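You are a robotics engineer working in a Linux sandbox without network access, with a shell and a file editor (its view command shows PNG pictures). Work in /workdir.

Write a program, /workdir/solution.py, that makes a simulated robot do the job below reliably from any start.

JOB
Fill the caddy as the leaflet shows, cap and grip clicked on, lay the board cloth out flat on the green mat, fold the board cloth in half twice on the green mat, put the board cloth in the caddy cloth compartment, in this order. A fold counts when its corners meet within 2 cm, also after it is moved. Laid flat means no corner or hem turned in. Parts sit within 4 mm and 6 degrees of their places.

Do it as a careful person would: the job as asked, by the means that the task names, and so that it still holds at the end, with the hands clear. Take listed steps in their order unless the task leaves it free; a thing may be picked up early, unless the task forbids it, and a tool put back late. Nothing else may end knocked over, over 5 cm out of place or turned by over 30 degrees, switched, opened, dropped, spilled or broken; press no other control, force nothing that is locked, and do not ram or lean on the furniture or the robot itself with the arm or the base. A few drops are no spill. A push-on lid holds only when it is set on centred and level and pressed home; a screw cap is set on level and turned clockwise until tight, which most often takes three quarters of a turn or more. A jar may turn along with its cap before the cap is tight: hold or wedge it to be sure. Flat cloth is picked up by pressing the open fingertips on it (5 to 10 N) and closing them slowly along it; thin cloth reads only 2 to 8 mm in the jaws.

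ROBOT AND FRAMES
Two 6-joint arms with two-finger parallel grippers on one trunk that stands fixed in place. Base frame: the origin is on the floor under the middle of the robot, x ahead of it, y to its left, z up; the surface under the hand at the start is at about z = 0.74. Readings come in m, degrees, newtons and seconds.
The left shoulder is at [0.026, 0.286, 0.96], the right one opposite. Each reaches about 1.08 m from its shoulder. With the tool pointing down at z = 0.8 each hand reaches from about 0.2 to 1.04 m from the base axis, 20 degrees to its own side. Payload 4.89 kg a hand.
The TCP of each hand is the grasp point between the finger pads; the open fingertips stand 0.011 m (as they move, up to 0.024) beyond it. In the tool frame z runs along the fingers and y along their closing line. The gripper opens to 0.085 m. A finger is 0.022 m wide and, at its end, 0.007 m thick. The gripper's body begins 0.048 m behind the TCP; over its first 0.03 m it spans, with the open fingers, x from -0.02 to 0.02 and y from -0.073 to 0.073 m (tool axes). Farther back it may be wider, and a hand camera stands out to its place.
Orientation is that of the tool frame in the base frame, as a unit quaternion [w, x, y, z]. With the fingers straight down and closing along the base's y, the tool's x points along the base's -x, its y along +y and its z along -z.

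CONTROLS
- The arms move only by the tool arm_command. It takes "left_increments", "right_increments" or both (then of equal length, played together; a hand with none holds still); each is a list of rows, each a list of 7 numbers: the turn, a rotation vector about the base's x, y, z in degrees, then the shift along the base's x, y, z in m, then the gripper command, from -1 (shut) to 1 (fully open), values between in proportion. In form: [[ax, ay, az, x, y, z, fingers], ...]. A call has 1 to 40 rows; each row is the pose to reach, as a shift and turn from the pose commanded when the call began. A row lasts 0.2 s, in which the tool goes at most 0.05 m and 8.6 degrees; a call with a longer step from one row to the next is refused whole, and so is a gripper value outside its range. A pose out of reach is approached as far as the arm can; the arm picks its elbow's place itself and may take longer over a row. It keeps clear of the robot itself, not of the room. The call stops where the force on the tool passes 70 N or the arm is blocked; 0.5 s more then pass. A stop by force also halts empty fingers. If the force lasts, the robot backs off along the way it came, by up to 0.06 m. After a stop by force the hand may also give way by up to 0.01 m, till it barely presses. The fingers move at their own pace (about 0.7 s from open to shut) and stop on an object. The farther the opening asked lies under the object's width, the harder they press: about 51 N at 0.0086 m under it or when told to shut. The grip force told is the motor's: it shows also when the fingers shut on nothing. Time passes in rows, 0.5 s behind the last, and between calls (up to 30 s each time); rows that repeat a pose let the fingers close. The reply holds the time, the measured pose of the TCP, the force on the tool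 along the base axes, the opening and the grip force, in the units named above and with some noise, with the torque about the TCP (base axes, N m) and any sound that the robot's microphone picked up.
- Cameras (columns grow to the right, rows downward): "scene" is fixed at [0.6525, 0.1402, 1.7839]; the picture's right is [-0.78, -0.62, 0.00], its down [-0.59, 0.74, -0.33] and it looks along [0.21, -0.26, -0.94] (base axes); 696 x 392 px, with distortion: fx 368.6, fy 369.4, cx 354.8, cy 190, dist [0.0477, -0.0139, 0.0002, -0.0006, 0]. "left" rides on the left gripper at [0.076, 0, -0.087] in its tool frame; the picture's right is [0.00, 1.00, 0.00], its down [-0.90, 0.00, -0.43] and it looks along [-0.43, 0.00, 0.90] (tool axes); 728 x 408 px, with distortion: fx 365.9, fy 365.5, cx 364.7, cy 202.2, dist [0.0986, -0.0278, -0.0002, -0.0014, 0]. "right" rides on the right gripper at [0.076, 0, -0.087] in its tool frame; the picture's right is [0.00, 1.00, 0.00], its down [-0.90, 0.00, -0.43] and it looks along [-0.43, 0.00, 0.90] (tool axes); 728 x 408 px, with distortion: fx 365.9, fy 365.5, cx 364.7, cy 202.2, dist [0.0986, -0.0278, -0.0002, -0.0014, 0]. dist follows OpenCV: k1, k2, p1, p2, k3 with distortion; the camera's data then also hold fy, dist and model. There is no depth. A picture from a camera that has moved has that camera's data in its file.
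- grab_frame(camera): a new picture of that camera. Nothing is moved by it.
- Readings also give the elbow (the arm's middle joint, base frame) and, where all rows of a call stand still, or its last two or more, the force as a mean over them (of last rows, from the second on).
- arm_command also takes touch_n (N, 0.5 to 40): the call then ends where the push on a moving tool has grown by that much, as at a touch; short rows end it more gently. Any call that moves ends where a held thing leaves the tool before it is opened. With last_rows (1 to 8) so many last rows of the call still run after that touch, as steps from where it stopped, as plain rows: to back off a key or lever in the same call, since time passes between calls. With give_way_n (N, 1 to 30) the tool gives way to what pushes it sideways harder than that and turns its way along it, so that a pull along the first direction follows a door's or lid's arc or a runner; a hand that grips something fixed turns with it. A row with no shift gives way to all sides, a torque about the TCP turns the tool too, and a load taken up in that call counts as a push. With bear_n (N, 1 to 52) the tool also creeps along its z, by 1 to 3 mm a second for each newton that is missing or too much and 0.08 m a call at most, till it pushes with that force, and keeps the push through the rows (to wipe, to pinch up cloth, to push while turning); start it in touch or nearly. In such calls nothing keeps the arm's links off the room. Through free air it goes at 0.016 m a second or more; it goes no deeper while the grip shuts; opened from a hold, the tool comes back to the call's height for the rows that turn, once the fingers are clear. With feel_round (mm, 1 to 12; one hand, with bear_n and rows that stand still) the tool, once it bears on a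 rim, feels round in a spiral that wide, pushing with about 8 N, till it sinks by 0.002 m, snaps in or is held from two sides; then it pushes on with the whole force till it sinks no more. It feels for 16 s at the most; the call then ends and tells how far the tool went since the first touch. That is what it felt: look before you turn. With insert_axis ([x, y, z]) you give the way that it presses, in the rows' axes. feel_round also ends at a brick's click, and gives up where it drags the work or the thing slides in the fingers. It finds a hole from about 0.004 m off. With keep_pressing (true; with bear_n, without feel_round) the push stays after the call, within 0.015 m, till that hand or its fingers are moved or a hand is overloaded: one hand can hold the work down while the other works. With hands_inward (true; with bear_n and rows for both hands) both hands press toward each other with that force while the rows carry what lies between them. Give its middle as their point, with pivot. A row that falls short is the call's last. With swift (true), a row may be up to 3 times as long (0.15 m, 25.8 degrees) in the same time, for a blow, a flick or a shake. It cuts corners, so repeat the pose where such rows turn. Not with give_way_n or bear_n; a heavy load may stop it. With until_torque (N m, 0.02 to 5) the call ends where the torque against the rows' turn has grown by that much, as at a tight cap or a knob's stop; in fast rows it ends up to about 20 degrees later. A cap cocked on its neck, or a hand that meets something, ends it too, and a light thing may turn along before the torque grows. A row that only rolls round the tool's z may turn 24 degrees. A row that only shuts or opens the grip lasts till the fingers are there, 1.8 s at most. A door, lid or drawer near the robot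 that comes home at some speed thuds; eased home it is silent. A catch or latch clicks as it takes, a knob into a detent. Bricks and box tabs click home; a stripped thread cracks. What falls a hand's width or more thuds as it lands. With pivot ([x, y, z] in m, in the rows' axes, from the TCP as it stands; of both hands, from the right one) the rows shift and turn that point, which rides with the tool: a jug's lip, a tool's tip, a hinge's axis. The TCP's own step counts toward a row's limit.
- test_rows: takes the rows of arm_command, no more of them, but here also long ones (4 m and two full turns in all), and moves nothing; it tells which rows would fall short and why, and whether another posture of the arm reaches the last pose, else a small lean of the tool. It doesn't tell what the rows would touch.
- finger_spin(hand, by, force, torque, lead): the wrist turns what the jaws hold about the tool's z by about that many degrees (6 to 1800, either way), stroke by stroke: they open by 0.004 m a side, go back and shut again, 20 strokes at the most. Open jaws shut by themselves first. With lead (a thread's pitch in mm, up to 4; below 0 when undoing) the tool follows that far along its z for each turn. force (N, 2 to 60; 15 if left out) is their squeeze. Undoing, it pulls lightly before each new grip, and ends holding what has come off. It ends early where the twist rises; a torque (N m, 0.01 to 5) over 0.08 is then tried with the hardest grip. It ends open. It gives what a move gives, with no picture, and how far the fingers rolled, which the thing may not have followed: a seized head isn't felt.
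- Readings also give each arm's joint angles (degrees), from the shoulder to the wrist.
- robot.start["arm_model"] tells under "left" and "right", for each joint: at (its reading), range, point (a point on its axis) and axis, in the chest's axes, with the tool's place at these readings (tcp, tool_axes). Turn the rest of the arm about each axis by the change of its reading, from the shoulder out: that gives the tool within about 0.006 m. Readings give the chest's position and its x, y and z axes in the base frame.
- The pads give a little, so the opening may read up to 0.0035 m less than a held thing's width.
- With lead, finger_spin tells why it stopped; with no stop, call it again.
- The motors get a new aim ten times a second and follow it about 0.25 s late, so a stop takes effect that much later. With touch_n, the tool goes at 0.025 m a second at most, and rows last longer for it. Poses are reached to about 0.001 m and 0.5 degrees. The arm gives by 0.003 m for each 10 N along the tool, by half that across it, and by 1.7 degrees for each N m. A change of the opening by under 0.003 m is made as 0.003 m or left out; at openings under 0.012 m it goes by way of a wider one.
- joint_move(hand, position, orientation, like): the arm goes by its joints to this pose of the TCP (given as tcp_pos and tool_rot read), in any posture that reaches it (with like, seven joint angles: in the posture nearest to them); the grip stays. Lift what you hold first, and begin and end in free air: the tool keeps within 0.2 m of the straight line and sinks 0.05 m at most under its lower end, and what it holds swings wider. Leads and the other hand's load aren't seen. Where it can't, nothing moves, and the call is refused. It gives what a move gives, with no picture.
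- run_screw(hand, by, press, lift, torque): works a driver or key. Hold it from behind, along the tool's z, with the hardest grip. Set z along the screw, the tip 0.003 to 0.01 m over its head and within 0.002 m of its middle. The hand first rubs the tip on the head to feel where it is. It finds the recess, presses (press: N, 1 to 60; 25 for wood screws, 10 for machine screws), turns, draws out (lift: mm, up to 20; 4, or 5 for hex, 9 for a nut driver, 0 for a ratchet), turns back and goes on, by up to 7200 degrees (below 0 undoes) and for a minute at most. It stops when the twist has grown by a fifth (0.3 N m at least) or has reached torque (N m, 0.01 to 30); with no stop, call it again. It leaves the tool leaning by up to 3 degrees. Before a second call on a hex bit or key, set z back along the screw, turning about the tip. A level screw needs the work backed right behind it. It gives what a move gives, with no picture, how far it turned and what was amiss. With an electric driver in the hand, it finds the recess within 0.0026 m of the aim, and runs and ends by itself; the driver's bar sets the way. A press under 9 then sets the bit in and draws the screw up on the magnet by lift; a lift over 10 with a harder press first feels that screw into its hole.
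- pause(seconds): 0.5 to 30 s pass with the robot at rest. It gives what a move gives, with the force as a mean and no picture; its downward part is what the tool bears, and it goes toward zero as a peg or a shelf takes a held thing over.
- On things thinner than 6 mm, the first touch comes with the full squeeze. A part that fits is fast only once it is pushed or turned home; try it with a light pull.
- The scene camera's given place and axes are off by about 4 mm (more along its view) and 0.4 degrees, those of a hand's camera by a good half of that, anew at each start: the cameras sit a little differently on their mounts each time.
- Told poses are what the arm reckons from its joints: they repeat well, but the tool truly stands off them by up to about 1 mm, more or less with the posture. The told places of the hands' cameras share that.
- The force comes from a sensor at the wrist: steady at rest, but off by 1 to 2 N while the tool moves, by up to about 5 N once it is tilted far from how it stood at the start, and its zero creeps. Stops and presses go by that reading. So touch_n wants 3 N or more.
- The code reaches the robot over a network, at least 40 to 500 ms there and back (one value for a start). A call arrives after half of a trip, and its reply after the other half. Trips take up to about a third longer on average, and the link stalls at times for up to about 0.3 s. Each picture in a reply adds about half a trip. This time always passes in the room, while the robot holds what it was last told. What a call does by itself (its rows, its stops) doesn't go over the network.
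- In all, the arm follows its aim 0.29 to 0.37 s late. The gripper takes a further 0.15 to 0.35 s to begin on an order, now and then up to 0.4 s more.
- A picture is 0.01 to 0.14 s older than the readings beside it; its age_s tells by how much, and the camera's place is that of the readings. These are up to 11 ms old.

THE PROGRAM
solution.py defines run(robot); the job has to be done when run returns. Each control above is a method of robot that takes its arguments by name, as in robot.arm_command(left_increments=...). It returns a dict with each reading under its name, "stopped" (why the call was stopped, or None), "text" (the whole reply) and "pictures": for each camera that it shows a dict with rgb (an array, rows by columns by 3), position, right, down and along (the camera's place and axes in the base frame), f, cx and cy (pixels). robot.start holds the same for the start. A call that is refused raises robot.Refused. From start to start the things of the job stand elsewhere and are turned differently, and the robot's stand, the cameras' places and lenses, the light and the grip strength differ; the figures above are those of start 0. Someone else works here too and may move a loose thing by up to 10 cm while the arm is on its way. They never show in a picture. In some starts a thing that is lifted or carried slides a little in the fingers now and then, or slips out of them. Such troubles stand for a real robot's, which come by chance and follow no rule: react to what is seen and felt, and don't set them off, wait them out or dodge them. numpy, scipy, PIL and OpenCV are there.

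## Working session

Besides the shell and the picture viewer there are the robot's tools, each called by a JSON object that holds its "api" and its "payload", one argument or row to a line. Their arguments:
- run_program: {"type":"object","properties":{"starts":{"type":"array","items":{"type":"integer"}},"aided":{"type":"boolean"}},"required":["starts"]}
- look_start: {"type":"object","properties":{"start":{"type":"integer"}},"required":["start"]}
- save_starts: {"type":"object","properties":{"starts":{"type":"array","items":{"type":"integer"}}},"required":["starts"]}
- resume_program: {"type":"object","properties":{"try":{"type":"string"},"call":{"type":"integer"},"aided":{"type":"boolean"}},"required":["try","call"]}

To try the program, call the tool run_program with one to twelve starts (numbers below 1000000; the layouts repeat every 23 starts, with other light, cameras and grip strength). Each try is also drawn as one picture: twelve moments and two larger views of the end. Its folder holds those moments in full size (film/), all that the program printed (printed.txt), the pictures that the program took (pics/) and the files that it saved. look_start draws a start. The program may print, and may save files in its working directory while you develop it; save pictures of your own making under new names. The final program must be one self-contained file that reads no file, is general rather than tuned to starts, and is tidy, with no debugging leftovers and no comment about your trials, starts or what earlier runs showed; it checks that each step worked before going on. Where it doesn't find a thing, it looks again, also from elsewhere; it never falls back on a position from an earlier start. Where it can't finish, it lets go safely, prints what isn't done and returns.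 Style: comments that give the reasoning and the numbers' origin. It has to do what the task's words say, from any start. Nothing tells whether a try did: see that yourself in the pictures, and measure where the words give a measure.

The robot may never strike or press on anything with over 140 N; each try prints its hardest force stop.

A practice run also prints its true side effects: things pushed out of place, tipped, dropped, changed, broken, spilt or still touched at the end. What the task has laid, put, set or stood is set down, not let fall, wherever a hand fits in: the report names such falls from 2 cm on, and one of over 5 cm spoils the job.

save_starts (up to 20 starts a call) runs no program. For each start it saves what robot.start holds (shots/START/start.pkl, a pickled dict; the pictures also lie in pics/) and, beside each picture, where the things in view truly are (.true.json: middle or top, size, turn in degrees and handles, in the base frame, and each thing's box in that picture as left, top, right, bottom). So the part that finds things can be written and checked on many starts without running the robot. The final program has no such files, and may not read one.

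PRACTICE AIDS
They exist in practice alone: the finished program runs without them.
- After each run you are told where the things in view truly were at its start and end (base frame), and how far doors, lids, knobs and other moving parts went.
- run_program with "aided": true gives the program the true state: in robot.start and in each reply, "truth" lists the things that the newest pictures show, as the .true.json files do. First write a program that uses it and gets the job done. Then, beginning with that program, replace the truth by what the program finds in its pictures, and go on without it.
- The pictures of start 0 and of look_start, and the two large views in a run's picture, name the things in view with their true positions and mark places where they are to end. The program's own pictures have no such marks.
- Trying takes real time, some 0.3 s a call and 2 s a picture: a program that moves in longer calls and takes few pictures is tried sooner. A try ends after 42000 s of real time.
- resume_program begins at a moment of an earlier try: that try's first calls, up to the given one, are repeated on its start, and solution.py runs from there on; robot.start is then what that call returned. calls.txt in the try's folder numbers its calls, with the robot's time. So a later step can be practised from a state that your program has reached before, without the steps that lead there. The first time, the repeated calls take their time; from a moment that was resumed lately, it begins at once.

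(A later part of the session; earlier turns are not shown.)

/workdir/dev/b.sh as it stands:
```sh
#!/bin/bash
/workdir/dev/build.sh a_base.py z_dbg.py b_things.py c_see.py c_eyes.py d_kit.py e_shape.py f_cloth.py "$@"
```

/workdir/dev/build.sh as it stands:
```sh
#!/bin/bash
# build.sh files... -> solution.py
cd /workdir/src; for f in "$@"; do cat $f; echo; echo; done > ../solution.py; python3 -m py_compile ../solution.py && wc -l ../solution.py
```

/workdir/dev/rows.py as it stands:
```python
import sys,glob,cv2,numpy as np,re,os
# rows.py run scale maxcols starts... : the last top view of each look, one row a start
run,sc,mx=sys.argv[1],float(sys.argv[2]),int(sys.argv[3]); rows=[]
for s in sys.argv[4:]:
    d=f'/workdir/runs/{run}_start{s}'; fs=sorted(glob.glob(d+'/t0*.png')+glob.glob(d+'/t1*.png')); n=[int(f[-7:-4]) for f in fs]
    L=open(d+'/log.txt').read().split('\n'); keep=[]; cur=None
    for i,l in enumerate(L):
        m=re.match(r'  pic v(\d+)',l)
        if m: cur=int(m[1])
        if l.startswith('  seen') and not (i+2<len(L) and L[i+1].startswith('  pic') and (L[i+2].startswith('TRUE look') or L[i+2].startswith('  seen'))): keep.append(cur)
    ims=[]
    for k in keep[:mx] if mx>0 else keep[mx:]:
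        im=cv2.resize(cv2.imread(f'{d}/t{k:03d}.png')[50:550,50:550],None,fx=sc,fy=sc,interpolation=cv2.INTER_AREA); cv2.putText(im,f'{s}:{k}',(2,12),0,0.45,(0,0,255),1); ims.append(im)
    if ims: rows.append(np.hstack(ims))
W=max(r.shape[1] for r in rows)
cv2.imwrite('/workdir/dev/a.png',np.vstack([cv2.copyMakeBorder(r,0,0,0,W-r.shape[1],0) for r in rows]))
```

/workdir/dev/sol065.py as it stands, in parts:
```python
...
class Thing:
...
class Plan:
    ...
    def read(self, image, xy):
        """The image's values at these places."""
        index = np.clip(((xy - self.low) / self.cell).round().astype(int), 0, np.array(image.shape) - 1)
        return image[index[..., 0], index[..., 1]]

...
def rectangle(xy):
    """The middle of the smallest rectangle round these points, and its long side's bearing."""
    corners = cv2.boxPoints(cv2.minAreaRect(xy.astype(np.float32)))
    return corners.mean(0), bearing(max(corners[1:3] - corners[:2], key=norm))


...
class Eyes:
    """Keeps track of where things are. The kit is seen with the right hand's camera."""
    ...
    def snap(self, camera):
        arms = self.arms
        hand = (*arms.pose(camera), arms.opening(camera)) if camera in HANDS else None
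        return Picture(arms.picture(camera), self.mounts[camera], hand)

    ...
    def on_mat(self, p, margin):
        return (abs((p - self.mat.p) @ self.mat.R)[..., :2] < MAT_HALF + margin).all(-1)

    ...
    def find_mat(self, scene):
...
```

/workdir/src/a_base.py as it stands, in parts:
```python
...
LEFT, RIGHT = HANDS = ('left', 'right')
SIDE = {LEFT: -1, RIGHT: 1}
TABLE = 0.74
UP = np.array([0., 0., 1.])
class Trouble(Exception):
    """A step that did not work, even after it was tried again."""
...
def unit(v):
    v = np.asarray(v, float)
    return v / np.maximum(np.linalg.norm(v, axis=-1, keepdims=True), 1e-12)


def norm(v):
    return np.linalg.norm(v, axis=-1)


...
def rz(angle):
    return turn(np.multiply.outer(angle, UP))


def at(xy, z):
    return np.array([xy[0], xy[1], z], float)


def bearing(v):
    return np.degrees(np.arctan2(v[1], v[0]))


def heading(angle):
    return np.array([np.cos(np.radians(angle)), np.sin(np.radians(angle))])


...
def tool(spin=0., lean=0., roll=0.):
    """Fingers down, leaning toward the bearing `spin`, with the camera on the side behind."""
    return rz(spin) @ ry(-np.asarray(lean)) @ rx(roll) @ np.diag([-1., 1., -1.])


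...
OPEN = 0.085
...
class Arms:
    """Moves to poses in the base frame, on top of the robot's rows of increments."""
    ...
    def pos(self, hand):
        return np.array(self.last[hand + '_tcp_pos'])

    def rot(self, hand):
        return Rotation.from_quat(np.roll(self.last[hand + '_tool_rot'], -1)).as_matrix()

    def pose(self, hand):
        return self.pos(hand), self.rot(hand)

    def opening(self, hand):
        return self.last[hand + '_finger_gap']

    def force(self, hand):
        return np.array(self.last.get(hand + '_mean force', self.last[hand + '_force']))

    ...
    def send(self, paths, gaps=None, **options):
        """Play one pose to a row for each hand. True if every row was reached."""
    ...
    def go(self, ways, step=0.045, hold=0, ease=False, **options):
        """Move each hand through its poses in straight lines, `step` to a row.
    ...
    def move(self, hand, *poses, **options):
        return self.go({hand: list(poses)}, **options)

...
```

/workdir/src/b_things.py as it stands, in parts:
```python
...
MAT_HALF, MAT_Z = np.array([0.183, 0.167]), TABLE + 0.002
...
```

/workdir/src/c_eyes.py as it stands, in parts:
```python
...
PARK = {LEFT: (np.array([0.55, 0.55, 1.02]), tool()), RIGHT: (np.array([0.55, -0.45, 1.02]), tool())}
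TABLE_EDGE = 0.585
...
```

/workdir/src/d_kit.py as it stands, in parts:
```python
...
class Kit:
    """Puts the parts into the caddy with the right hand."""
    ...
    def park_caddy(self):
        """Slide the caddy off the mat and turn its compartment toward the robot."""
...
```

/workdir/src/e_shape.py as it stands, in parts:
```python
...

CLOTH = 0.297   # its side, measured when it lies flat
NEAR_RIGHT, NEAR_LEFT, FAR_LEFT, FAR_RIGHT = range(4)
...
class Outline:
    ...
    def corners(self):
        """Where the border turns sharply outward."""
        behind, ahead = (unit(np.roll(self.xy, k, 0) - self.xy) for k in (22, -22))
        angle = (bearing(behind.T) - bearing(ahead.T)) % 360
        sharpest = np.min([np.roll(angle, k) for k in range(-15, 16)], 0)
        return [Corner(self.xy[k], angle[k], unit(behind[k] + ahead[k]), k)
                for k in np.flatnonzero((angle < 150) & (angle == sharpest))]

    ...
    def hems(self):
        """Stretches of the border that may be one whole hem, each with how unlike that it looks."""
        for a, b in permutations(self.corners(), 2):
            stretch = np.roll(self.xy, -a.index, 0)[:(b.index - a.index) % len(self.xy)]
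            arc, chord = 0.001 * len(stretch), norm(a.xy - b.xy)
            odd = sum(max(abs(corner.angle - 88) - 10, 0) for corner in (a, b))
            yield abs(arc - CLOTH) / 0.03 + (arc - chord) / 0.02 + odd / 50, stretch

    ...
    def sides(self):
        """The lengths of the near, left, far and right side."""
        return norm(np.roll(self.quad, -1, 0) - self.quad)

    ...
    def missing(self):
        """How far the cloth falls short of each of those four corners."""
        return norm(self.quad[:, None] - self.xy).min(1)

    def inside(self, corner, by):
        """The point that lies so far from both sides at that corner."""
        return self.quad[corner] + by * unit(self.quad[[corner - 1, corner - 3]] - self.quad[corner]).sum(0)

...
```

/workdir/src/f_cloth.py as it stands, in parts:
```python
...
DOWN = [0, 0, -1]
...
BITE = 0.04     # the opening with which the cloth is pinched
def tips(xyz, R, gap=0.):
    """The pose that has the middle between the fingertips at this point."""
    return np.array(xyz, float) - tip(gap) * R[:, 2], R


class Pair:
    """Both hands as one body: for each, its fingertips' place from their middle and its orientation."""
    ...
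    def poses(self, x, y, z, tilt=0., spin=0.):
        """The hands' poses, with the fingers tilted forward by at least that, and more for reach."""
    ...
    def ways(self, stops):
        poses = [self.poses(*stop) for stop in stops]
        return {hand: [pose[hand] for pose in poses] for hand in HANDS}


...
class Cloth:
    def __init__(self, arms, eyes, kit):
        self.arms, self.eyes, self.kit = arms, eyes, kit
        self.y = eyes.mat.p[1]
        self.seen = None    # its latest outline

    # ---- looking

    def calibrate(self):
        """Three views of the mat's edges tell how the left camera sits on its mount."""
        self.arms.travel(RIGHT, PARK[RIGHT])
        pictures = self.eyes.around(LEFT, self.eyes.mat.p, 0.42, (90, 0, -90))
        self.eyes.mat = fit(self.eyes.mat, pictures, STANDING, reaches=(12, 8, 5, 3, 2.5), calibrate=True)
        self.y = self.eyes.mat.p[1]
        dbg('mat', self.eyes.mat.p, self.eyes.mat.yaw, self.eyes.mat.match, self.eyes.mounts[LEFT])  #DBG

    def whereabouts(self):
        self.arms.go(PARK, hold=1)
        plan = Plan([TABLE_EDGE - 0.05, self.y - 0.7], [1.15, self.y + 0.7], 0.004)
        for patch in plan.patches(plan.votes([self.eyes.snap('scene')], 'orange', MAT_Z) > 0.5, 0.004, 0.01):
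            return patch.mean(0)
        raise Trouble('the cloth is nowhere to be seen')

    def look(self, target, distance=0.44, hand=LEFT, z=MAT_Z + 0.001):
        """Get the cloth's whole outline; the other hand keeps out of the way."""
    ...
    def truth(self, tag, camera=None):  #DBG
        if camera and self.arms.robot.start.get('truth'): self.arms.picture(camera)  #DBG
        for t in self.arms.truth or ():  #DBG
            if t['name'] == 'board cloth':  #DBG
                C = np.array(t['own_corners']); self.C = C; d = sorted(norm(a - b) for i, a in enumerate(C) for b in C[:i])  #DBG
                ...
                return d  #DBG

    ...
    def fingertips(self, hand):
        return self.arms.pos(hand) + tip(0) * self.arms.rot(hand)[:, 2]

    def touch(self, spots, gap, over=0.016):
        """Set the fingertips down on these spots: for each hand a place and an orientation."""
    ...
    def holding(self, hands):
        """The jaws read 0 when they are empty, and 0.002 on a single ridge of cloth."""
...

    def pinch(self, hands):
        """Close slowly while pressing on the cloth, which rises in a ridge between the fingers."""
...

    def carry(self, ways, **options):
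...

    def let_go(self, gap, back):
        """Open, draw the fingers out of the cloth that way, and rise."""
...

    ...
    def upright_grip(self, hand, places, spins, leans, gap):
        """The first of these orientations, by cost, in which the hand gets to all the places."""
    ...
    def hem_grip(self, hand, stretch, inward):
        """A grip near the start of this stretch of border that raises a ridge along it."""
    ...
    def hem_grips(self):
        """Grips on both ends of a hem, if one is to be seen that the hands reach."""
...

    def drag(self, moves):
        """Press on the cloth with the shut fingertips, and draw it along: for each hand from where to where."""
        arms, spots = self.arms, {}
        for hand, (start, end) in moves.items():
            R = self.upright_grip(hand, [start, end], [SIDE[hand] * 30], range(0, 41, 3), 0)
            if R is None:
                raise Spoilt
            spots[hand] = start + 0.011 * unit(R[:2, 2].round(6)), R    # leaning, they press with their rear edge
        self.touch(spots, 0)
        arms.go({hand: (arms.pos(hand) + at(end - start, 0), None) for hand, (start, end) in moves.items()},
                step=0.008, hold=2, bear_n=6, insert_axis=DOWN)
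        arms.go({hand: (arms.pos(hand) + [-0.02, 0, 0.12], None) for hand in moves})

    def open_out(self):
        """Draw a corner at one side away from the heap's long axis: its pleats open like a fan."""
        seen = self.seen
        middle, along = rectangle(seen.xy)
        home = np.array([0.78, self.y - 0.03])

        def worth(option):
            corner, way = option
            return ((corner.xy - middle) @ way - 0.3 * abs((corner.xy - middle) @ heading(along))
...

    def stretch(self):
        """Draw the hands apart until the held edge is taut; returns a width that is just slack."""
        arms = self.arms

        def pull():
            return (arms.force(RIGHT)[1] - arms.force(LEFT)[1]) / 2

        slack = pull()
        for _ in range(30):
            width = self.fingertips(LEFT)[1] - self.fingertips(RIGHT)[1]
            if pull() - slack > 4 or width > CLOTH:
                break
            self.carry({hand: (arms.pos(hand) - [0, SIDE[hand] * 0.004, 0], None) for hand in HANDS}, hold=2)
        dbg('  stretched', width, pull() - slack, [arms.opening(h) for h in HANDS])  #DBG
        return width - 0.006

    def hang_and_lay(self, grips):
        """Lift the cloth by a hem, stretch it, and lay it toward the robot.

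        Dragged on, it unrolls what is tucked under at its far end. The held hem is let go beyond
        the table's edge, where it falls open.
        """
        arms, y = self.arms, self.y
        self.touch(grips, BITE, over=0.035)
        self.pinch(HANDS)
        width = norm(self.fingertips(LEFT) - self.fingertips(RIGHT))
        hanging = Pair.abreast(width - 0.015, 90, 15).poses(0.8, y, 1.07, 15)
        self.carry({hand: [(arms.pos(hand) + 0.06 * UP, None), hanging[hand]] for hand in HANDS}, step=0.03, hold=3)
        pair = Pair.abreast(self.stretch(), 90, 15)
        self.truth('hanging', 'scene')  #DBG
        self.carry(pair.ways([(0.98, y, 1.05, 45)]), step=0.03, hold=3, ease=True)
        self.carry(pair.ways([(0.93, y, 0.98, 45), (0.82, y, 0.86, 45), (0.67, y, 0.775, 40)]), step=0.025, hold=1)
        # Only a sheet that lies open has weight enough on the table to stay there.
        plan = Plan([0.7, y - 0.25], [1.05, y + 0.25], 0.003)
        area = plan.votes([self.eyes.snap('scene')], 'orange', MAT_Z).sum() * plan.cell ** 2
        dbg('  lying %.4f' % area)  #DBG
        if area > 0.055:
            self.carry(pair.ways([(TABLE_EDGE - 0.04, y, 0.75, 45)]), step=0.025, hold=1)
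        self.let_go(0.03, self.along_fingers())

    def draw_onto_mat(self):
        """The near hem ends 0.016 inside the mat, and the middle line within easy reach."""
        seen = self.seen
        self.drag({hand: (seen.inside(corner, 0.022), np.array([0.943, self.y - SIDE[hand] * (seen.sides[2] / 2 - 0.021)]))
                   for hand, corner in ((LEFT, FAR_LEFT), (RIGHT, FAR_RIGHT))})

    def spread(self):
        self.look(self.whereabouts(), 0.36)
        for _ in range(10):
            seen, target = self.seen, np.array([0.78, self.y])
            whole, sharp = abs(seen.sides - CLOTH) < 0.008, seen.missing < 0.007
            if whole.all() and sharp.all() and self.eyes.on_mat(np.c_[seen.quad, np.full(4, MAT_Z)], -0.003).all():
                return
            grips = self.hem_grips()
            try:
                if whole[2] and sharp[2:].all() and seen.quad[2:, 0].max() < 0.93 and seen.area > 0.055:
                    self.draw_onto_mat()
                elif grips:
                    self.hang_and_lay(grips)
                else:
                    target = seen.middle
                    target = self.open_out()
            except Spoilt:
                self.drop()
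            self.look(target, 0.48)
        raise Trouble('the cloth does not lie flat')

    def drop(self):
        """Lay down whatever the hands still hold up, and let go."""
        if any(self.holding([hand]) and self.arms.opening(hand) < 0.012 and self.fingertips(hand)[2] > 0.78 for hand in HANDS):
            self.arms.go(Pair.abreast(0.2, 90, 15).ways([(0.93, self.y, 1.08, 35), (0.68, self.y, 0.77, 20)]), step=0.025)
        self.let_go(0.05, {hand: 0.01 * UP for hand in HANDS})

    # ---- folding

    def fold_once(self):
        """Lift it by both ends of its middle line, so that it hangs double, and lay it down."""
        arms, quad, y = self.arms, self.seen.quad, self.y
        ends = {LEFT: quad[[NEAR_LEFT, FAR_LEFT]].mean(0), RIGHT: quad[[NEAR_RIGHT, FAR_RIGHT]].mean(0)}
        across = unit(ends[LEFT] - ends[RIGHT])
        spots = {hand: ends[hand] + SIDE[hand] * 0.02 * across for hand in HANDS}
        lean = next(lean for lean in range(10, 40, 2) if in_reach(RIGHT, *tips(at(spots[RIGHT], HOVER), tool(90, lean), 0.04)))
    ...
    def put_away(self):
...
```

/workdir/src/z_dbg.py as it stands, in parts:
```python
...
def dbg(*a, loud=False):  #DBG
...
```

```bash
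cd /workdir; grep -v "  pic" runs/070_start7/log.txt | cut -c1-250 | sed -n 1,60p; tail -5 runs/070_start7/calls.txt; grep -n "" runs/070_start7/calls.txt | sed -n 40,75p | cut -c1-150
```

```text
wall 0.0040 [-0.23  0.56  0.39] [ 0.0003  0.0005 -0.0004]
slid [-0.9 -0.2  0. ] [-0.03 -0.13  0.23]
  check caddy match 1.00 views 9.00 [-1.  -2.1  0. ] 0.4
    audit caddy err [-0.6 -3.2  0.9] tilt 0 yaw 0.7 BAD
wall 0.0040 [-0.07  0.56  0.56] [-0.0003 -0.0006  0.0001]
slid [0.  1.  0.2] [-0.09  0.1   0.12]
  check caddy match 1.00 views 9.00 [0.7 0.4 0. ] 0.1
    audit caddy err [-2.8 -0.2  0.4] tilt 0 yaw -0.1 
mat [0.8351 0.1079 0.742 ] 0.0240 0.9537 [ 0.0041 -0.0014 -0.0012 -0.0824  0.1421 -0.2183]
TRUE look 83 [[0.676, 0.307, 0.741], [0.779, 0.323, 0.741], [0.885, 0.449, 0.741], [0.791, 0.267, 0.744]] open 0.2600 top 0.7970 pairs [57, 104, 122, 165, 205, 253]
  seen area 0.0225 quad [[0.769, 0.284], [0.714, 0.343], [0.848, 0.409], [0.941, 0.315]] sides [ 80 149 132 175] missing [20 23  1 36]
open out left [0.8047 0.285 ] [0.8183 0.0354]
  pinched [('left', [0.8054, 0.2854, 0.7426], 0.0021)]
TRUE look 119 [[0.653, 0.237, 0.743], [0.768, 0.33, 0.757], [0.97, 0.252, 0.743], [0.816, 0.01, 0.744]] open 0.6900 top 0.7840 pairs [149, 217, 279, 287, 317, 324]
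  seen area 0.0585 quad [[0.686, 0.18], [0.714, 0.349], [1.005, 0.257], [0.788, 0.035]] sides [172 305 310 177] missing [ 2 15 39  3]
hem 0.6 [[0.966, 0.251], [0.817, 0.014]] [True, True]
  pinched [('left', [0.9337, 0.2496, 0.7431], 0.0025), ('right', [0.8088, 0.047, 0.7455], 0.0025)]
  stretched 0.2594 6.1050 [0.0021, 0.0025]
TRUE hanging 150 [[0.789, -0.04, 0.823], [0.788, 0.238, 0.82], [0.813, 0.255, 1.05], [0.811, -0.039, 1.052]] open 0.0800 top 1.0790 pairs [230, 232, 278, 294, 362, 373]
  lying 0.0607
TRUE look 172 [[0.784, -0.051, 0.743], [0.793, 0.245, 0.743], [0.569, 0.257, 0.666], [0.569, -0.037, 0.652]] open 0.7500 top 0.7470 pairs [234, 237, 294, 296, 371, 383]
  seen area 0.0602 quad [[0.589, -0.022], [0.573, 0.25], [0.798, 0.242], [0.783, -0.06]] sides [272 225 302 198] missing [19  6  6 10]
TRUE look 175 [[0.784, -0.051, 0.743], [0.793, 0.245, 0.743], [0.569, 0.257, 0.666], [0.569, -0.037, 0.652]] open 0.7500 top 0.7470 pairs [234, 237, 294, 296, 371, 383]
  seen area 0.0613 quad [[0.58, -0.039], [0.577, 0.249], [0.797, 0.241], [0.783, -0.05]] sides [288 220 291 204] missing [0 2 6 1]
hem 0.4 [[0.791, 0.241], [0.782, -0.049]] [True, True]
   ! 186.0000 stopped in row 7 (left hand): the force on the tool passed its limit at 70 N (the readings are from after the stop); the commanded pose is now the measured one
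TRUE look 192 [[0.827, -0.044, 0.745], [0.8, 0.248, 0.743], [0.565, 0.226, 0.671], [0.568, -0.068, 0.698]] open 0.8500 top 0.7500 pairs [247, 264, 293, 295, 383, 395]
  seen area 0.0664 quad [[0.595, -0.042], [0.571, 0.229], [0.799, 0.248], [0.826, -0.056]] sides [272 229 305 231] missing [16  9  2 12]
TRUE look 194 [[0.827, -0.044, 0.745], [0.8, 0.248, 0.743], [0.565, 0.226, 0.671], [0.568, -0.068, 0.698]] open 0.8500 top 0.7500 pairs [247, 264, 293, 295, 383, 395]
  seen area 0.0683 quad [[0.579, -0.062], [0.578, 0.23], [0.799, 0.247], [0.824, -0.044]] sides [292 221 293 246] missing [3 2 3 1]
hem 0.4 [[0.799, 0.245], [0.825, -0.043]] [True, True]
TRUE look 214 [[0.972, -0.027, 0.747], [0.843, 0.239, 0.743], [0.576, 0.121, 0.741], [0.701, -0.149, 0.741]] open 1.0000 top 0.7490 pairs [292, 296, 297, 298, 413, 423]
  seen area 0.0846 quad [[0.701, -0.145], [0.579, 0.12], [0.842, 0.238], [0.968, -0.027]] sides [293 288 293 292] missing [ 2  2  2 17]
TRUE look 217 [[0.972, -0.027, 0.747], [0.843, 0.239, 0.743], [0.576, 0.121, 0.741], [0.701, -0.149, 0.741]] open 1.0000 top 0.7490 pairs [292, 296, 297, 298, 413, 423]
  seen area 0.0850 quad [[0.701, -0.145], [0.579, 0.12], [0.842, 0.237], [0.968, -0.027]] sides [292 288 293 292] missing [2 2 2 1]
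hem 0.4 [[0.843, 0.235], [0.971, -0.027]] [True, False]
hem 0.2 [[0.97, -0.028], [0.704, -0.144]] [False, True]
open out left [0.8361 0.2162] [0.68   0.1307]
  pinched [('left', [0.8373, 0.2158, 0.7434], 0.0021)]
TRUE look 251 [[0.922, 0.041, 0.744], [0.684, 0.149, 0.745], [0.586, 0.133, 0.741], [0.704, -0.141, 0.741]] open 0.6900 top 0.7790 pairs [99, 261, 284, 291, 298, 348]
  seen area 0.0580 quad [[0.718, -0.179], [0.564, 0.182], [0.776, 0.128], [0.898, 0.028]] sides [392 219 158 274] missing [44 57 12 14]
hem 0.9 [[0.92, 0.04], [0.706, -0.136]] [True, True]
  pinched [('left', [0.8881, 0.0356, 0.746], 0.0021), ('right', [0.7116, -0.1046, 0.7434], 0.0025)]
  stretched 0.2619 8.2000 [0.0021, 0.0025]
TRUE hanging 282 [[0.815, 0.253, 1.058], [0.799, 0.247, 0.812], [0.799, -0.029, 0.812], [0.813, -0.04, 1.055]] open 0.0900 top 1.0770 pairs [244, 247, 276, 293, 375, 376]
  lying 0.0643
TRUE look 304 [[0.567, 0.255, 0.667], [0.797, 0.255, 0.743], [0.8, -0.036, 0.743], [0.569, -0.038, 0.667]] open 0.7700 top 0.7500 pairs [242, 243, 291, 293, 379, 380]
  seen area 0.0626 quad [[0.587, -0.027], [0.576, 0.253], [0.796, 0.255], [0.801, -0.042]] sides [280 220 297 215] missing [22  4  2  8]
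TRUE look 306 [[0.567, 0.255, 0.667], [0.797, 0.255, 0.743], [0.8, -0.036, 0.743], [0.569, -0.038, 0.667]] open 0.7700 top 0.7500 pairs [242, 243, 291, 293, 379, 380]
  seen area 0.0637 quad [[0.579, -0.038], [0.579, 0.253], [0.796, 0.255], [0.801, -0.036]] sides [291 217 291 221] missing [2 1 2 3]
hem 0.4 [[0.795, 0.253], [0.798, -0.034]] [True, True]
TRUE look 327 [[0.579, 0.134, 0.741], [0.851, 0.24, 0.743], [0.965, -0.031, 0.743], [0.691, -0.138, 0.741]] open 1.0000 top 0.7520 pairs [292, 294, 294, 294, 410, 420]
  seen area 0.0844 quad [[0.69, -0.135], [0.58, 0.134], [0.847, 0.24], [0.964, -0.029]] sides [290 287 293 294] missing [ 3  4  2 17]
TRUE look 329 [[0.579, 0.134, 0.741], [0.851, 0.24, 0.743], [0.965, -0.031, 0.743], [0.691, -0.138, 0.741]] open 1.0000 top 0.7520 pairs [292, 294, 294, 294, 410, 420]
  seen area 0.0846 quad [[0.69, -0.135], [0.58, 0.134], [0.847, 0.239], [0.964, -0.029]] sides [290 287 293 293] missing [2 4 3 2]
hem 0.5 [[0.85, 0.236], [0.962, -0.03]] [True, False]
hem 0.4 [[0.961, -0.031], [0.692, -0.133]] [False, True]
open out left [0.841  0.2186] [0.68   0.1325]
  pinched [('left', [0.8418, 0.219, 0.7437], 0.0015)]
   ! 347.7000 stopped in row 3 (left hand): the held thing left the tool; the commanded pose is now the measured one
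158 447.8 s arm_command
159 448.2 s grab_frame
160 450.5 s arm_command
161 450.9 s grab_frame
162 455.2 s arm_command
40:40 119.3 s arm_command
41:41 119.7 s grab_frame
42:42 124.5 s arm_command
43:43 127.2 s arm_command
44:44 129.7 s arm_command
45:45 137.9 s arm_command
46:46 142.5 s arm_command
47:47 144.1 s arm_command
48:48 145.7 s arm_command
49:49 147.3 s arm_command
50:50 148.9 s arm_command
51:51 150.5 s arm_command
52:52 150.9 s grab_frame
53:53 154.9 s arm_command
54:54 159.7 s arm_command
55:55 160.0 s grab_frame
56:56 162.7 s arm_command
57:57 164.7 s arm_command
58:58 166.8 s arm_command
59:59 172.1 s arm_command
60:60 172.4 s grab_frame
61:61 174.6 s arm_command
62:62 175.0 s grab_frame
63:63 180.0 s arm_command
64:64 181.9 s arm_command
65:65 183.7 s arm_command
66:66 186.0 s arm_command
67:67 187.6 s arm_command
68:68 191.5 s arm_command
69:69 191.9 s grab_frame
70:70 194.1 s arm_command
71:71 194.5 s grab_frame
72:72 199.4 s arm_command
73:73 201.4 s arm_command
74:74 203.2 s arm_command
75:75 208.8 s arm_command
```

```bash
cd /workdir; python3 - <<'E'
import re
p='src/f_cloth.py'; s=open(p).read()
a=s.index('    def drag(self, moves):'); b=s.index('    def open_out(self):')
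s=s[:a]+s[b:]
a=s.index('    def draw_onto_mat(self):'); b=s.index('    def spread(self):')
s=s[:a]+'''    def draw_onto_mat(self, grips):
        """Draw it by its far hem until the near one is on the mat, and stroke the pinched ridge flat."""
        arms = self.arms
        self.touch(grips, BITE)
        self.pinch(HANDS)
        width = norm(self.fingertips(LEFT) - self.fingertips(RIGHT))
        ways = {}
        for hand in HANDS:
            end = np.array([0.9, self.y - 0.005 - SIDE[hand] * width / 2])
            R = self.upright_grip(hand, [end, end + [0.035, 0]], SIDE[hand] * np.arange(90, 44, -5), range(4, 41, 2), 0)
            z = MAT_Z + 0.011 * norm(R[:2, 2])     # leaning, the fingers touch with their rear edge
            ways[hand] = [(arms.pos(hand) + 0.008 * UP, None), tips(at(end, z + 0.008), R), tips(at(end, z + 0.0005), R)]
            dbg('  draw', hand, end, 'spin', bearing(R[:2, 2]), 'lean', np.degrees(np.arccos(-R[2, 2])))  #DBG
        self.carry(ways, step=0.015, hold=2)
        dbg('  down', [(arms.force(h), self.fingertips(h)) for h in HANDS])  #DBG
        shares = np.minimum(np.arange(1, 9) / 6, 1)
        arms.send({hand: [(arms.pos(hand) + [0.035 * t, 0, -0.002 - 0.003 * t * t], arms.rot(hand)) for t in shares]
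                   for hand in HANDS}, {hand: 0.045 * shares for hand in HANDS})
        dbg('  stroked', [(arms.force(h), self.fingertips(h)) for h in HANDS])  #DBG
        arms.go({hand: (arms.pos(hand) + [-0.01, 0, 0.1], None) for hand in HANDS})

'''+s[b:]
s=s.replace('''                if whole[2] and sharp[2:].all() and seen.quad[2:, 0].max() < 0.93 and seen.area > 0.055:
                    self.draw_onto_mat()''','''                if grips and whole[2] and sharp[2:].all() and seen.quad[2:, 0].max() < 0.9 and seen.area > 0.055:
                    self.draw_onto_mat(grips)''')
s=s.replace("abs(seen.sides - CLOTH) < 0.008, seen.missing < 0.007","abs(seen.sides - CLOTH) < 0.01, seen.missing < 0.007")
open(p,'w').write(s)
p='src/e_shape.py'; s=open(p).read()
s=s.replace("CLOTH = 0.297 ","CLOTH = 0.293 ")
open(p,'w').write(s)
p='src/f_cloth.py'; s=open(p).read()
s=s.replace("or width > CLOTH:","or width > CLOTH + 0.004:")
open(p,'w').write(s)
E
cat > src/t_res.py <<'E'
def run(robot):
    arms = Arms(robot); eyes = Eyes(arms); kit = Kit(arms, eyes)
    try:
        arms.go(PARK, hold=1); eyes.find_mat(eyes.snap('scene'))
        t = [t for t in arms.truth if t['name'] == 'kit caddy'][0]
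        eyes.things['caddy'] = Thing('caddy', at(t['centre'], TABLE + 0.001), rz(t['yaw']))
        Cloth(arms, eyes, kit).put_away()
        print('DONE')
    except Trouble as e:
        print('TROUBLE', e)
    arms.go(PARK)
E
dev/b.sh t_res.py; grep -n "def see_caddy" -A22 src/d_kit.py; grep -n "def park_caddy" -A40 src/d_kit.py
```

```text
1929 ../solution.py
430:    def see_caddy(self):
431-        """Look at the block from the compartment's side, where the pens hide least of it."""
432-        caddy = self.things['caddy']
433-        self.arms.gap[RIGHT] = OPEN
434-        picture = self.eyes.look(RIGHT, caddy.place([0, 0.12, CADDY_TOP]), np.clip(wrap(caddy.yaw + 90), -90, 90), 0.3)
435-        if not self.eyes.check('caddy', picture):
436-            self.eyes.find('caddy')
437-
438-    def draw_caddy_near(self):
439-        """Slide the caddy, past the loose parts, until an upright hand reaches its block."""
440-        caddy = self.things['caddy']
441-        others = self.eyes.obstacles('caddy', *(thing.name for thing in caddy.contents))
442-        now = min(room_between(caddy.balls(), others), 0.012) - 0.002
443-        best = None
444-        for by in grid(np.arange(-0.16, 0.01, 0.02), np.arange(-0.1, 0.11, 0.02), [0]):
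445-            far = [norm((caddy.place(spot) + by - BASE[RIGHT])[:2]) - limit for spot, limit in
446-                   [(RECESS, 0.87), (BOTTLE_HOLE, 0.87), (PEN_HOLES[0], 0.935), (PEN_HOLES[3], 0.935)]]
447-            cost = norm(by) + 10 * max(0, *far)
448-            # Its middle stays well on the table.
449-            if caddy.p[0] + by[0] > 0.7 and (best is None or cost < best[0]) and all(
450-                    room_between(caddy.balls() + [*(by * share), 0], others) > now
451-                    for share in (0.25, 0.5, 0.75, 1)):
452-                best = (cost, by)
470:    def park_caddy(self):
471-        """Slide the caddy off the mat and turn its compartment toward the robot."""
472-        y = self.eyes.mat.p[1]
473-        # Any farther right than -0.3, the left hand would not reach into the compartment.
474-        goal, free = (0.755, max(y - 0.4, -0.3), -90), (0.73, y - 0.365)     # there it can turn without touching
475-        for _ in range(5):
476-            caddy = self.things['caddy']
477-            off = wrap(goal[2] - caddy.yaw)
478-            if norm(caddy.p[:2] - goal[:2]) < 0.008 and abs(off) < 2.5:
479-                return
480-            yaw = caddy.yaw + np.clip(off, -100, 100)   # the wrist cannot follow a half turn
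481-            stops = [(free[0], caddy.p[1], caddy.yaw), (*free, caddy.yaw), (*free, yaw)] if abs(off) > 6 else [
482-                (goal[0], caddy.p[1], yaw)]
483-            self.slide_caddy(stops + [goal] * int(abs(off) <= 100))
484-        raise Trouble('the caddy is not off the mat')
```

{"api": "resume_program", "payload": {
  "try": "070_start7",
  "call": 62,
  "aided": true
}}

```text
start 7: the program ran to its end; ended at 635 s after 171 calls; force stops 0; side effects: none; picture: runs/071_start7/film.png
truly, at the start (base frame, m): kit caddy middle [0.852, -0.168, 0.758], turned 89.0 degrees; kit pen middle [0.945, -0.428, 0.812], turned -90.0 degrees; kit pen middle [0.945, -0.336, 0.812], turned -90.0 degrees; kit pen middle [0.945, -0.474, 0.812], turned -90.0 degrees; kit pen middle [0.945, -0.382, 0.812], turned -90.0 degrees; cleaner bottle middle [0.76, -0.556, 0.798], turned 147.0 degrees; eraser pad middle [0.667, -0.383, 0.751], turned -44.0 degrees; spray cap middle [0.872, -0.501, 0.755], turned 79.0 degrees; eraser grip middle [0.817, -0.414, 0.751], turned -89.0 degrees; board cloth middle [0.788, 0.344, 0.759], its own corners [[0.676, 0.307, 0.741], [0.779, 0.323, 0.741], [0.885, 0.449, 0.741], [0.791, 0.267, 0.744]], 26% lying open; green mat top [0.835, 0.108, 0.742], turned -90.0 degrees; caddy cloth compartment top [0.904, -0.169, 0.744], turned 89.0 degrees
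truly, at the end (base frame, m): kit caddy middle [0.757, -0.287, 0.758], turned -89.0 degrees; kit pen middle [0.945, -0.428, 0.812], turned -90.0 degrees; kit pen middle [0.945, -0.336, 0.812], turned -90.0 degrees; kit pen middle [0.945, -0.474, 0.812], turned -90.0 degrees; kit pen middle [0.945, -0.382, 0.812], turned -90.0 degrees; cleaner bottle middle [0.76, -0.556, 0.798], turned 147.0 degrees; eraser pad middle [0.582, -0.415, 0.751], turned -58.0 degrees; spray cap middle [0.872, -0.501, 0.755], turned 79.0 degrees; eraser grip middle [0.764, -0.487, 0.751], turned -26.0 degrees; board cloth middle [0.661, 0.109, 0.731], its own corners [[0.797, -0.038, 0.743], [0.8, 0.257, 0.743], [0.573, 0.256, 0.667], [0.57, -0.037, 0.666]], 76% lying open; green mat top [0.835, 0.108, 0.742], turned -90.0 degrees; caddy cloth compartment top [0.705, -0.288, 0.744], turned -89.0 degrees
TROUBLE the cloth does not lie flat
```

```bash
cd /workdir; grep -v "  pic" runs/071_start7/log.txt | cut -c1-220 | sed -n 1,50p; python3 dev/rows.py 071 0.45 -8 7; python3 dev/rows.py 071 0.4 8 7
```

```text
mat [0.8359 0.1079 0.742 ] -0.2918 0.8321 [ 0.0036 -0.0006 -0.002   0.0058  0.1632  0.117 ]
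TRUE look 208 [[0.784, -0.051, 0.743], [0.793, 0.245, 0.743], [0.569, 0.257, 0.666], [0.569, -0.037, 0.652]] open 0.7500 top 0.7470 pairs [234, 237, 294, 296, 371, 383]
  seen area 0.0617 quad [[0.58, -0.039], [0.578, 0.25], [0.799, 0.241], [0.783, -0.05]] sides [289 221 292 204] missing [0 1 6 1]
hem 0.4 [[0.793, 0.242], [0.782, -0.05]] [True, True]
  pinched [('left', [0.7691, 0.2235, 0.7453], 0.0025), ('right', [0.7564, -0.0321, 0.7456], 0.0029)]
  draw left [0.9    0.2308] spin -90.0000 lean 8.0000
  draw right [ 0.9    -0.0251] spin 85.0000 lean 32.0000
  down [(array([-3.78,  0.31,  8.47]), array([0.8986, 0.2308, 0.7446])), (array([-4.89,  0.51,  8.31]), array([ 0.8996, -0.0253,  0.7492]))]
  stroked [(array([-9.02, -0.27, 12.55]), array([0.9312, 0.2306, 0.7416])), (array([-7.69,  0.52, 11.68]), array([ 0.9321, -0.0246,  0.7464]))]
   ! 233.9000 stopped in row 3 (left hand): the held thing left the tool; the commanded pose is now the measured one
TRUE look 239 [[0.926, -0.03, 0.743], [0.954, 0.247, 0.743], [0.656, 0.256, 0.743], [0.657, -0.042, 0.743]] open 0.9200 top 0.7690 pairs [269, 278, 298, 298, 393, 414]
  seen area 0.0802 quad [[0.654, -0.04], [0.656, 0.255], [0.942, 0.25], [0.913, -0.041]] sides [295 286 293 258] missing [4 3 2 3]
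hem 0.4 [[0.953, 0.243], [0.922, -0.045]] [True, True]
  pinched [('left', [0.9202, 0.2265, 0.7442], 0.0025), ('right', [0.895, -0.0204, 0.748], 0.0025)]
  stretched 0.2598 7.3300 [0.0021, 0.0025]
TRUE hanging 270 [[0.817, -0.032, 1.055], [0.817, 0.26, 1.055], [0.806, 0.243, 0.813], [0.8, -0.052, 0.829]] open 0.0700 top 1.0800 pairs [228, 243, 292, 295, 366, 386]
  lying 0.0619
TRUE look 292 [[0.559, -0.034, 0.651], [0.577, 0.258, 0.668], [0.8, 0.238, 0.743], [0.776, -0.059, 0.743]] open 0.7600 top 0.7460 pairs [236, 237, 293, 298, 375, 382]
  seen area 0.0602 quad [[0.589, -0.017], [0.573, 0.252], [0.801, 0.238], [0.775, -0.073]] sides [269 229 312 194] missing [18  8  3 17]
TRUE look 295 [[0.559, -0.034, 0.651], [0.577, 0.258, 0.668], [0.8, 0.238, 0.743], [0.776, -0.059, 0.743]] open 0.7600 top 0.7460 pairs [236, 237, 293, 298, 375, 382]
  seen area 0.0618 quad [[0.578, -0.039], [0.579, 0.251], [0.801, 0.237], [0.776, -0.06]] sides [290 223 298 199] missing [0 3 4 4]
hem 0.3 [[0.799, 0.235], [0.774, -0.056]] [True, True]
  pinched [('left', [0.7712, 0.2183, 0.7452], 0.0025), ('right', [0.7502, -0.0345, 0.7455], 0.0025)]
  draw left [0.9    0.2297] spin -90.0000 lean 8.0000
  draw right [ 0.9    -0.0239] spin 85.0000 lean 32.0000
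  down [(array([-5.18, -0.63,  9.62]), array([0.8991, 0.2296, 0.7445])), (array([-4.29,  1.87,  8.95]), array([ 0.898 , -0.0237,  0.7493]))]
  stroked [(array([-2.8 ,  0.06, 10.65]), array([0.9355, 0.2302, 0.7416])), (array([-7.99,  0.59, 12.48]), array([ 0.931 , -0.0242,  0.7465]))]
   ! 317.1000 stopped in row 3 (right hand): the held thing left the tool; the commanded pose is now the measured one
TRUE look 322 [[0.659, -0.043, 0.743], [0.666, 0.255, 0.743], [0.958, 0.245, 0.743], [0.953, -0.04, 0.743]] open 0.9500 top 0.7620 pairs [285, 292, 294, 298, 412, 415]
  seen area 0.0815 quad [[0.658, -0.043], [0.666, 0.252], [0.94, 0.247], [0.933, -0.046]] sides [295 275 294 275] missing [3 3 1 2]
TRUE look 325 [[0.659, -0.043, 0.743], [0.666, 0.255, 0.743], [0.958, 0.245, 0.743], [0.953, -0.04, 0.743]] open 0.9500 top 0.7620 pairs [285, 292, 294, 298, 412, 415]
  seen area 0.0817 quad [[0.658, -0.042], [0.666, 0.253], [0.941, 0.248], [0.933, -0.046]] sides [295 275 294 276] missing [3 2 1 3]
hem 0.6 [[0.957, 0.241], [0.95, -0.039]] [True, True]
  pinched [('left', [0.927, 0.2251, 0.7432], 0.0025), ('right', [0.9196, -0.0202, 0.7474], 0.0025)]
  stretched 0.2560 8.2000 [0.0025, 0.0025]
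TRUE hanging 352 [[0.789, -0.049, 0.827], [0.792, 0.238, 0.817], [0.813, 0.26, 1.052], [0.808, -0.037, 1.048]] open 0.0800 top 1.0810 pairs [222, 237, 287, 297, 360, 383]
  lying 0.0615
TRUE look 373 [[0.779, -0.054, 0.747], [0.794, 0.242, 0.743], [0.572, 0.257, 0.664], [0.568, -0.038, 0.651]] open 0.7600 top 0.7470 pairs [232, 236, 295, 296, 371, 383]
  seen area 0.0598 quad [[0.589, -0.023], [0.574, 0.25], [0.796, 0.24], [0.78, -0.065]] sides [273 222 305 196] missing [20  5  3 11]
TRUE look 376 [[0.779, -0.054, 0.747], [0.794, 0.242, 0.743], [0.572, 0.257, 0.664], [0.568, -0.038, 0.651]] open 0.7600 top 0.7470 pairs [232, 236, 295, 296, 371, 383]
  seen area 0.0612 quad [[0.579, -0.042], [0.578, 0.248], [0.796, 0.24], [0.78, -0.054]] sides [290 218 294 202] missing [1 1 3 2]
hem 0.2 [[0.793, 0.237], [0.778, -0.053]] [True, True]
  pinched [('left', [0.767, 0.2194, 0.7451], 0.0021), ('right', [0.7526, -0.0332, 0.7455], 0.0021)]
  draw left [0.9    0.2294] spin -90.0000 lean 8.0000
  draw right [ 0.9    -0.0237] spin 85.0000 lean 32.0000
  down [(array([-3.25,  0.43,  8.31]), array([0.8988, 0.2294, 0.7447])), (array([-4.74,  2.1 ,  9.02]), array([ 0.8992, -0.0239,  0.7497]))]
  stroked [(array([-8.02, -0.8 , 11.35]), array([0.932 , 0.2293, 0.7418])), (array([-3.25,  0.11, 11.11]), array([ 0.9341, -0.0247,  0.7463]))]
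TRUE look 404 [[0.93, -0.045, 0.743], [0.955, 0.247, 0.743], [0.657, 0.253, 0.743], [0.661, -0.046, 0.743]] open 0.9700 top 0.7620 pairs [269, 293, 298, 299, 404, 415]
  seen area 0.0824 quad [[0.659, -0.045], [0.657, 0.252], [0.952, 0.25], [0.922, -0.043]] sides [297 295 294 263] missing [3 3 4 4]
hem 0.3 [[0.954, 0.243], [0.931, -0.042]] [True, True]
```

View /workdir/dev/a.png

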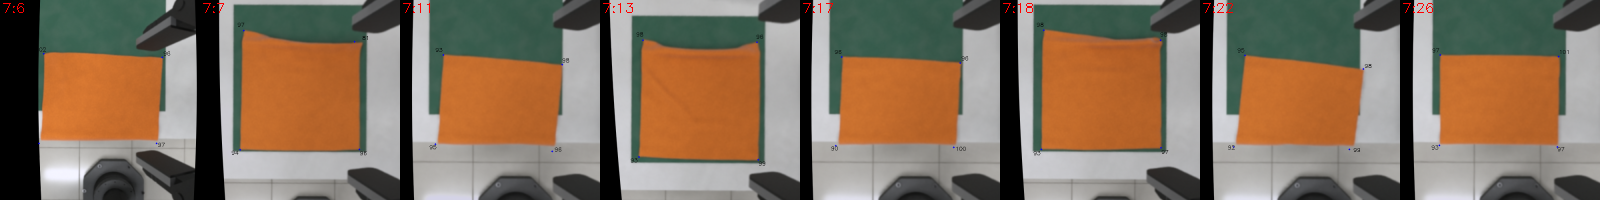

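```bash
cd /workdir; cp src/f_cloth.py dev/f_cloth_v1.py; python3 - <<'E'
p='src/f_cloth.py'; s=open(p).read()
a=s.index('    def open_out(self):'); b=s.index('    def stretch(self):')
s=s[:a]+'''    def take_corner(self, corners):
        """Pinch the first of these corners that is in reach and was not just tried. Returns it and the hand."""
        for corner in sorted(corners, key=lambda corner: any(norm(corner.xy - xy) < 0.02 for xy in self.tried[-3:])):
            # Leaning back a little, the fingers press with their inner edge, where the corner is wide enough.
            spots = [corner.xy + depth * corner.into for depth in (0.022, 0.035)]
            hand = LEFT if spots[0][1] > self.y - 0.05 else RIGHT
            R = self.upright_grip(hand, spots, [bearing(corner.into)], (-4, -10, -16, -22, 6, 14, 22), BITE)
            if R is not None and spots[0][0] > TABLE_EDGE + 0.03:
                self.tried.append(corner.xy)
                for spot in spots:
                    self.touch({hand: (spot, R)}, BITE, over=0.06)
                    try:
                        self.pinch([hand])
                        self.carry({hand: tips(at(spot, TABLE + 0.04), R)}, step=0.015, hold=1)
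                        return corner, hand
                    except Spoilt:
                        self.let_go(BITE, {hand: 0.01 * UP})
                raise Spoilt
        raise Trouble('the cloth is out of reach')

    def open_out(self):
        """Draw a corner at one side away from the heap's long axis: its pleats open like a fan."""
        seen = self.seen
        middle, along = rectangle(seen.xy)
        home = np.array([0.78, self.y - 0.03])

        def outward(corner):
            return heading(along + 90) * np.sign((corner.xy - middle) @ heading(along + 90))

        def worth(corner):
            return ((corner.xy - middle + 0.3 * (home - middle)) @ outward(corner)
                    - 0.3 * abs((corner.xy - middle) @ heading(along)) - 0.0012 * max(corner.angle - 105, 0))

        corner, hand = self.take_corner(sorted(seen.corners(), key=worth, reverse=True))
        start = corner.xy
        end = np.clip(start + 0.24 * unit(outward(corner) + 9 * (home - start)), home - [0.1, 0.1], home + [0.12, 0.3])
        dbg('open out', hand, start, end)  #DBG
        R = self.upright_grip(hand, [end], bearing(start - end) + np.array([0, 30, -30, 60, -60, 90, -90, 135, -135, 180]),
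                              (0, 10, -10, 20, -20, 30), 0)
        self.carry({hand: [tips(at(end, TABLE + 0.03), R), tips(at(end, MAT_Z + 0.008), R)]}, step=0.025)
        self.let_go(0.05, {hand: 0.02 * UP})
        return (seen.middle + end) / 2

    def shake_out(self):
        """Hang it from its outermost corner: that undoes any tangle, and leaves only pleats."""
        middle = self.seen.xy.mean(0)
        self.take_corner(sorted(self.seen.corners(), key=lambda corner: -norm(corner.xy - middle)))
        dbg('shake out')  #DBG
        self.lay_down(True)

'''+s[b:]
a=s.index('    def draw_onto_mat(self, grips):'); b=s.index('    # ---- folding')
s=s[:a]+'''    def draw_onto_mat(self):
        """Press on its far corners and draw it along, until the near hem is 0.012 inside the mat."""
        arms, seen, spots, ends = self.arms, self.seen, {}, {}
        self.n = getattr(self, 'n', int(1000 * arms.last['time'])) + 1  #DBG
        spin, lean0, force, gap = [(30, 20, 6, 0), (0, 25, 6, 0.02), (30, 20, 9, 0), (15, 30, 4, 0)][self.n % 4]  #DBG
        for hand, corner in ((LEFT, FAR_LEFT), (RIGHT, FAR_RIGHT)):
            start = seen.inside(corner, 0.022 + gap / 4)
            ends[hand] = np.array([0.938, self.y - SIDE[hand] * (seen.sides[2] / 2 - 0.021 - gap / 4)])
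            R = self.upright_grip(hand, [start, ends[hand] + [0.011, 0]], [SIDE[hand] * spin], range(lean0, 46, 3), 0)
            spots[hand] = start + 0.011 * unit(R[:2, 2]), R    # leaning, they press with their rear edge
            ends[hand] = at(ends[hand] - start, 0)
        self.touch(spots, gap)
        arms.go({hand: (arms.pos(hand) + ends[hand], None) for hand in HANDS},
                step=0.008, hold=2, bear_n=force, insert_axis=DOWN)
        dbg('  dragged', (spin, lean0, force, gap), [(arms.force(h), self.fingertips(h)) for h in HANDS])  #DBG
        arms.go({hand: (arms.pos(hand) + [-0.02, 0, 0.12], None) for hand in HANDS})
        dbg('DRAWN', (spin, lean0, force, gap)); self.truth('drawn', 'scene')  #DBG

    def lies_flat(self):
        seen = self.seen
        return ((abs(seen.sides - CLOTH) < 0.009).all() and (seen.missing < 0.007).all()
                and self.eyes.on_mat(np.c_[seen.quad, np.full(4, MAT_Z)], 0).all())

    def spread(self):
        self.look(self.whereabouts(), 0.36)
        fruitless = 0
        for _ in range(25):
            if self.lies_flat():
                return
            seen, grips, target = self.seen, self.hem_grips(), np.array([0.78, self.y])
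            fruitless = 0 if grips else fruitless + 1
            try:
                if (abs(seen.sides[2] - CLOTH) < 0.009 and (seen.missing[2:] < 0.008).all()
                        and seen.quad[2:, 0].max() < 0.9 and seen.area > 0.055):
                    self.draw_onto_mat()
                elif grips:
                    self.hang_and_lay(grips)
                elif fruitless % 3:
                    target = seen.middle
                    target = self.open_out()
                else:
                    self.shake_out()
            except Spoilt:
                self.lay_down()
            self.look(target, 0.48)
        raise Trouble('the cloth does not lie flat')

    def lay_down(self, lift=False):
        """Lay down whatever the hands still hold, and let go."""
        arms = self.arms
        held = [hand for hand in HANDS if self.holding([hand]) and arms.opening(hand) < 0.012]
        if len(held) == 1 and (lift or self.fingertips(held[0])[2] > 0.85):
            hand, other = sorted(HANDS, key=lambda hand: hand not in held)
            arms.gap[other] = OPEN
            arms.move(other, (arms.pos(other) + 0.05 * UP, None), PARK[other])
            alone = Pair({hand: (np.zeros(3), tool())})
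            arms.go({hand: [(at(arms.pos(hand), 1.0), None), alone.poses(0.96, self.y, 1.15, 30)[hand]]}, step=0.03, hold=4)
            arms.go(alone.ways([(0.94, self.y, 1.08, 30), (0.65, self.y, 0.77, 20)]), step=0.025)
        elif held:
            arms.go({hand: (arms.pos(hand) + [0, 0, min(0.76 - self.fingertips(hand)[2], 0)], None) for hand in held},
                    step=0.02, touch_n=15)
        self.let_go(0.05, {hand: 0.01 * UP for hand in HANDS})

'''+s[b:]
s=s.replace("return {hand: [pose[hand] for pose in poses] for hand in HANDS}","return {hand: [pose[hand] for pose in poses] for hand in self.hands}")
s=s.replace("        self.seen = None    # its latest outline\n","        self.seen = None    # its latest outline\n        self.tried = []     # where corners were pinched\n")
s=s.replace("                self.drop()\n","                self.lay_down()\n")
s=s.replace("""        self.carry({hand: [(arms.pos(hand) + 0.06 * UP, None), hanging[hand]] for hand in HANDS}, step=0.03, hold=3)
""","""        self.carry({hand: (arms.pos(hand) + 0.06 * UP, None) for hand in HANDS}, step=0.015, hold=1)
        self.carry(hanging, step=0.03, hold=3)
""")
open(p,'w').write(s)
E
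cat > src/t_draw.py <<'E'
def run(robot):
    arms = Arms(robot); eyes = Eyes(arms); kit = Kit(arms, eyes)
    try:
        arms.go(PARK, hold=1); eyes.find_mat(eyes.snap('scene'))
        t = [t for t in arms.truth if t['name'] == 'kit caddy'][0]
        eyes.things['caddy'] = Thing('caddy', at(t['centre'], TABLE + 0.001), rz(t['yaw']))
        try: kit.park_caddy()
        except Trouble: pass
        c = Cloth(arms, eyes, kit); c.calibrate()
        c.spread(); dbg('FLAT %.0f' % arms.last['time'], loud=True)
        for k in range(2):
            if arms.last['time'] > 600: break
            c.seen.quad; q = c.seen
            c.hang_and_lay({h: c.hem_grip(h, *e) for h, e in zip(HANDS, sorted([(s, 1) for o, s in [min(((o, s) for o, s in q.hems() if o < 3), key=lambda h: h[1][:, 0].mean())]] + [(s[::-1], -1) for o, s in [min(((o, s) for o, s in q.hems() if o < 3), key=lambda h: h[1][:, 0].mean())]], key=lambda e: -e[0][0, 1]))})
            c.spread(); dbg('FLAT %.0f' % arms.last['time'], loud=True)
        print('DONE')
    except (Trouble, Spoilt) as e:
        print('TROUBLE', repr(e))
    arms.go(PARK)
E
dev/b.sh t_draw.py
```

```text
1973 ../solution.py
```

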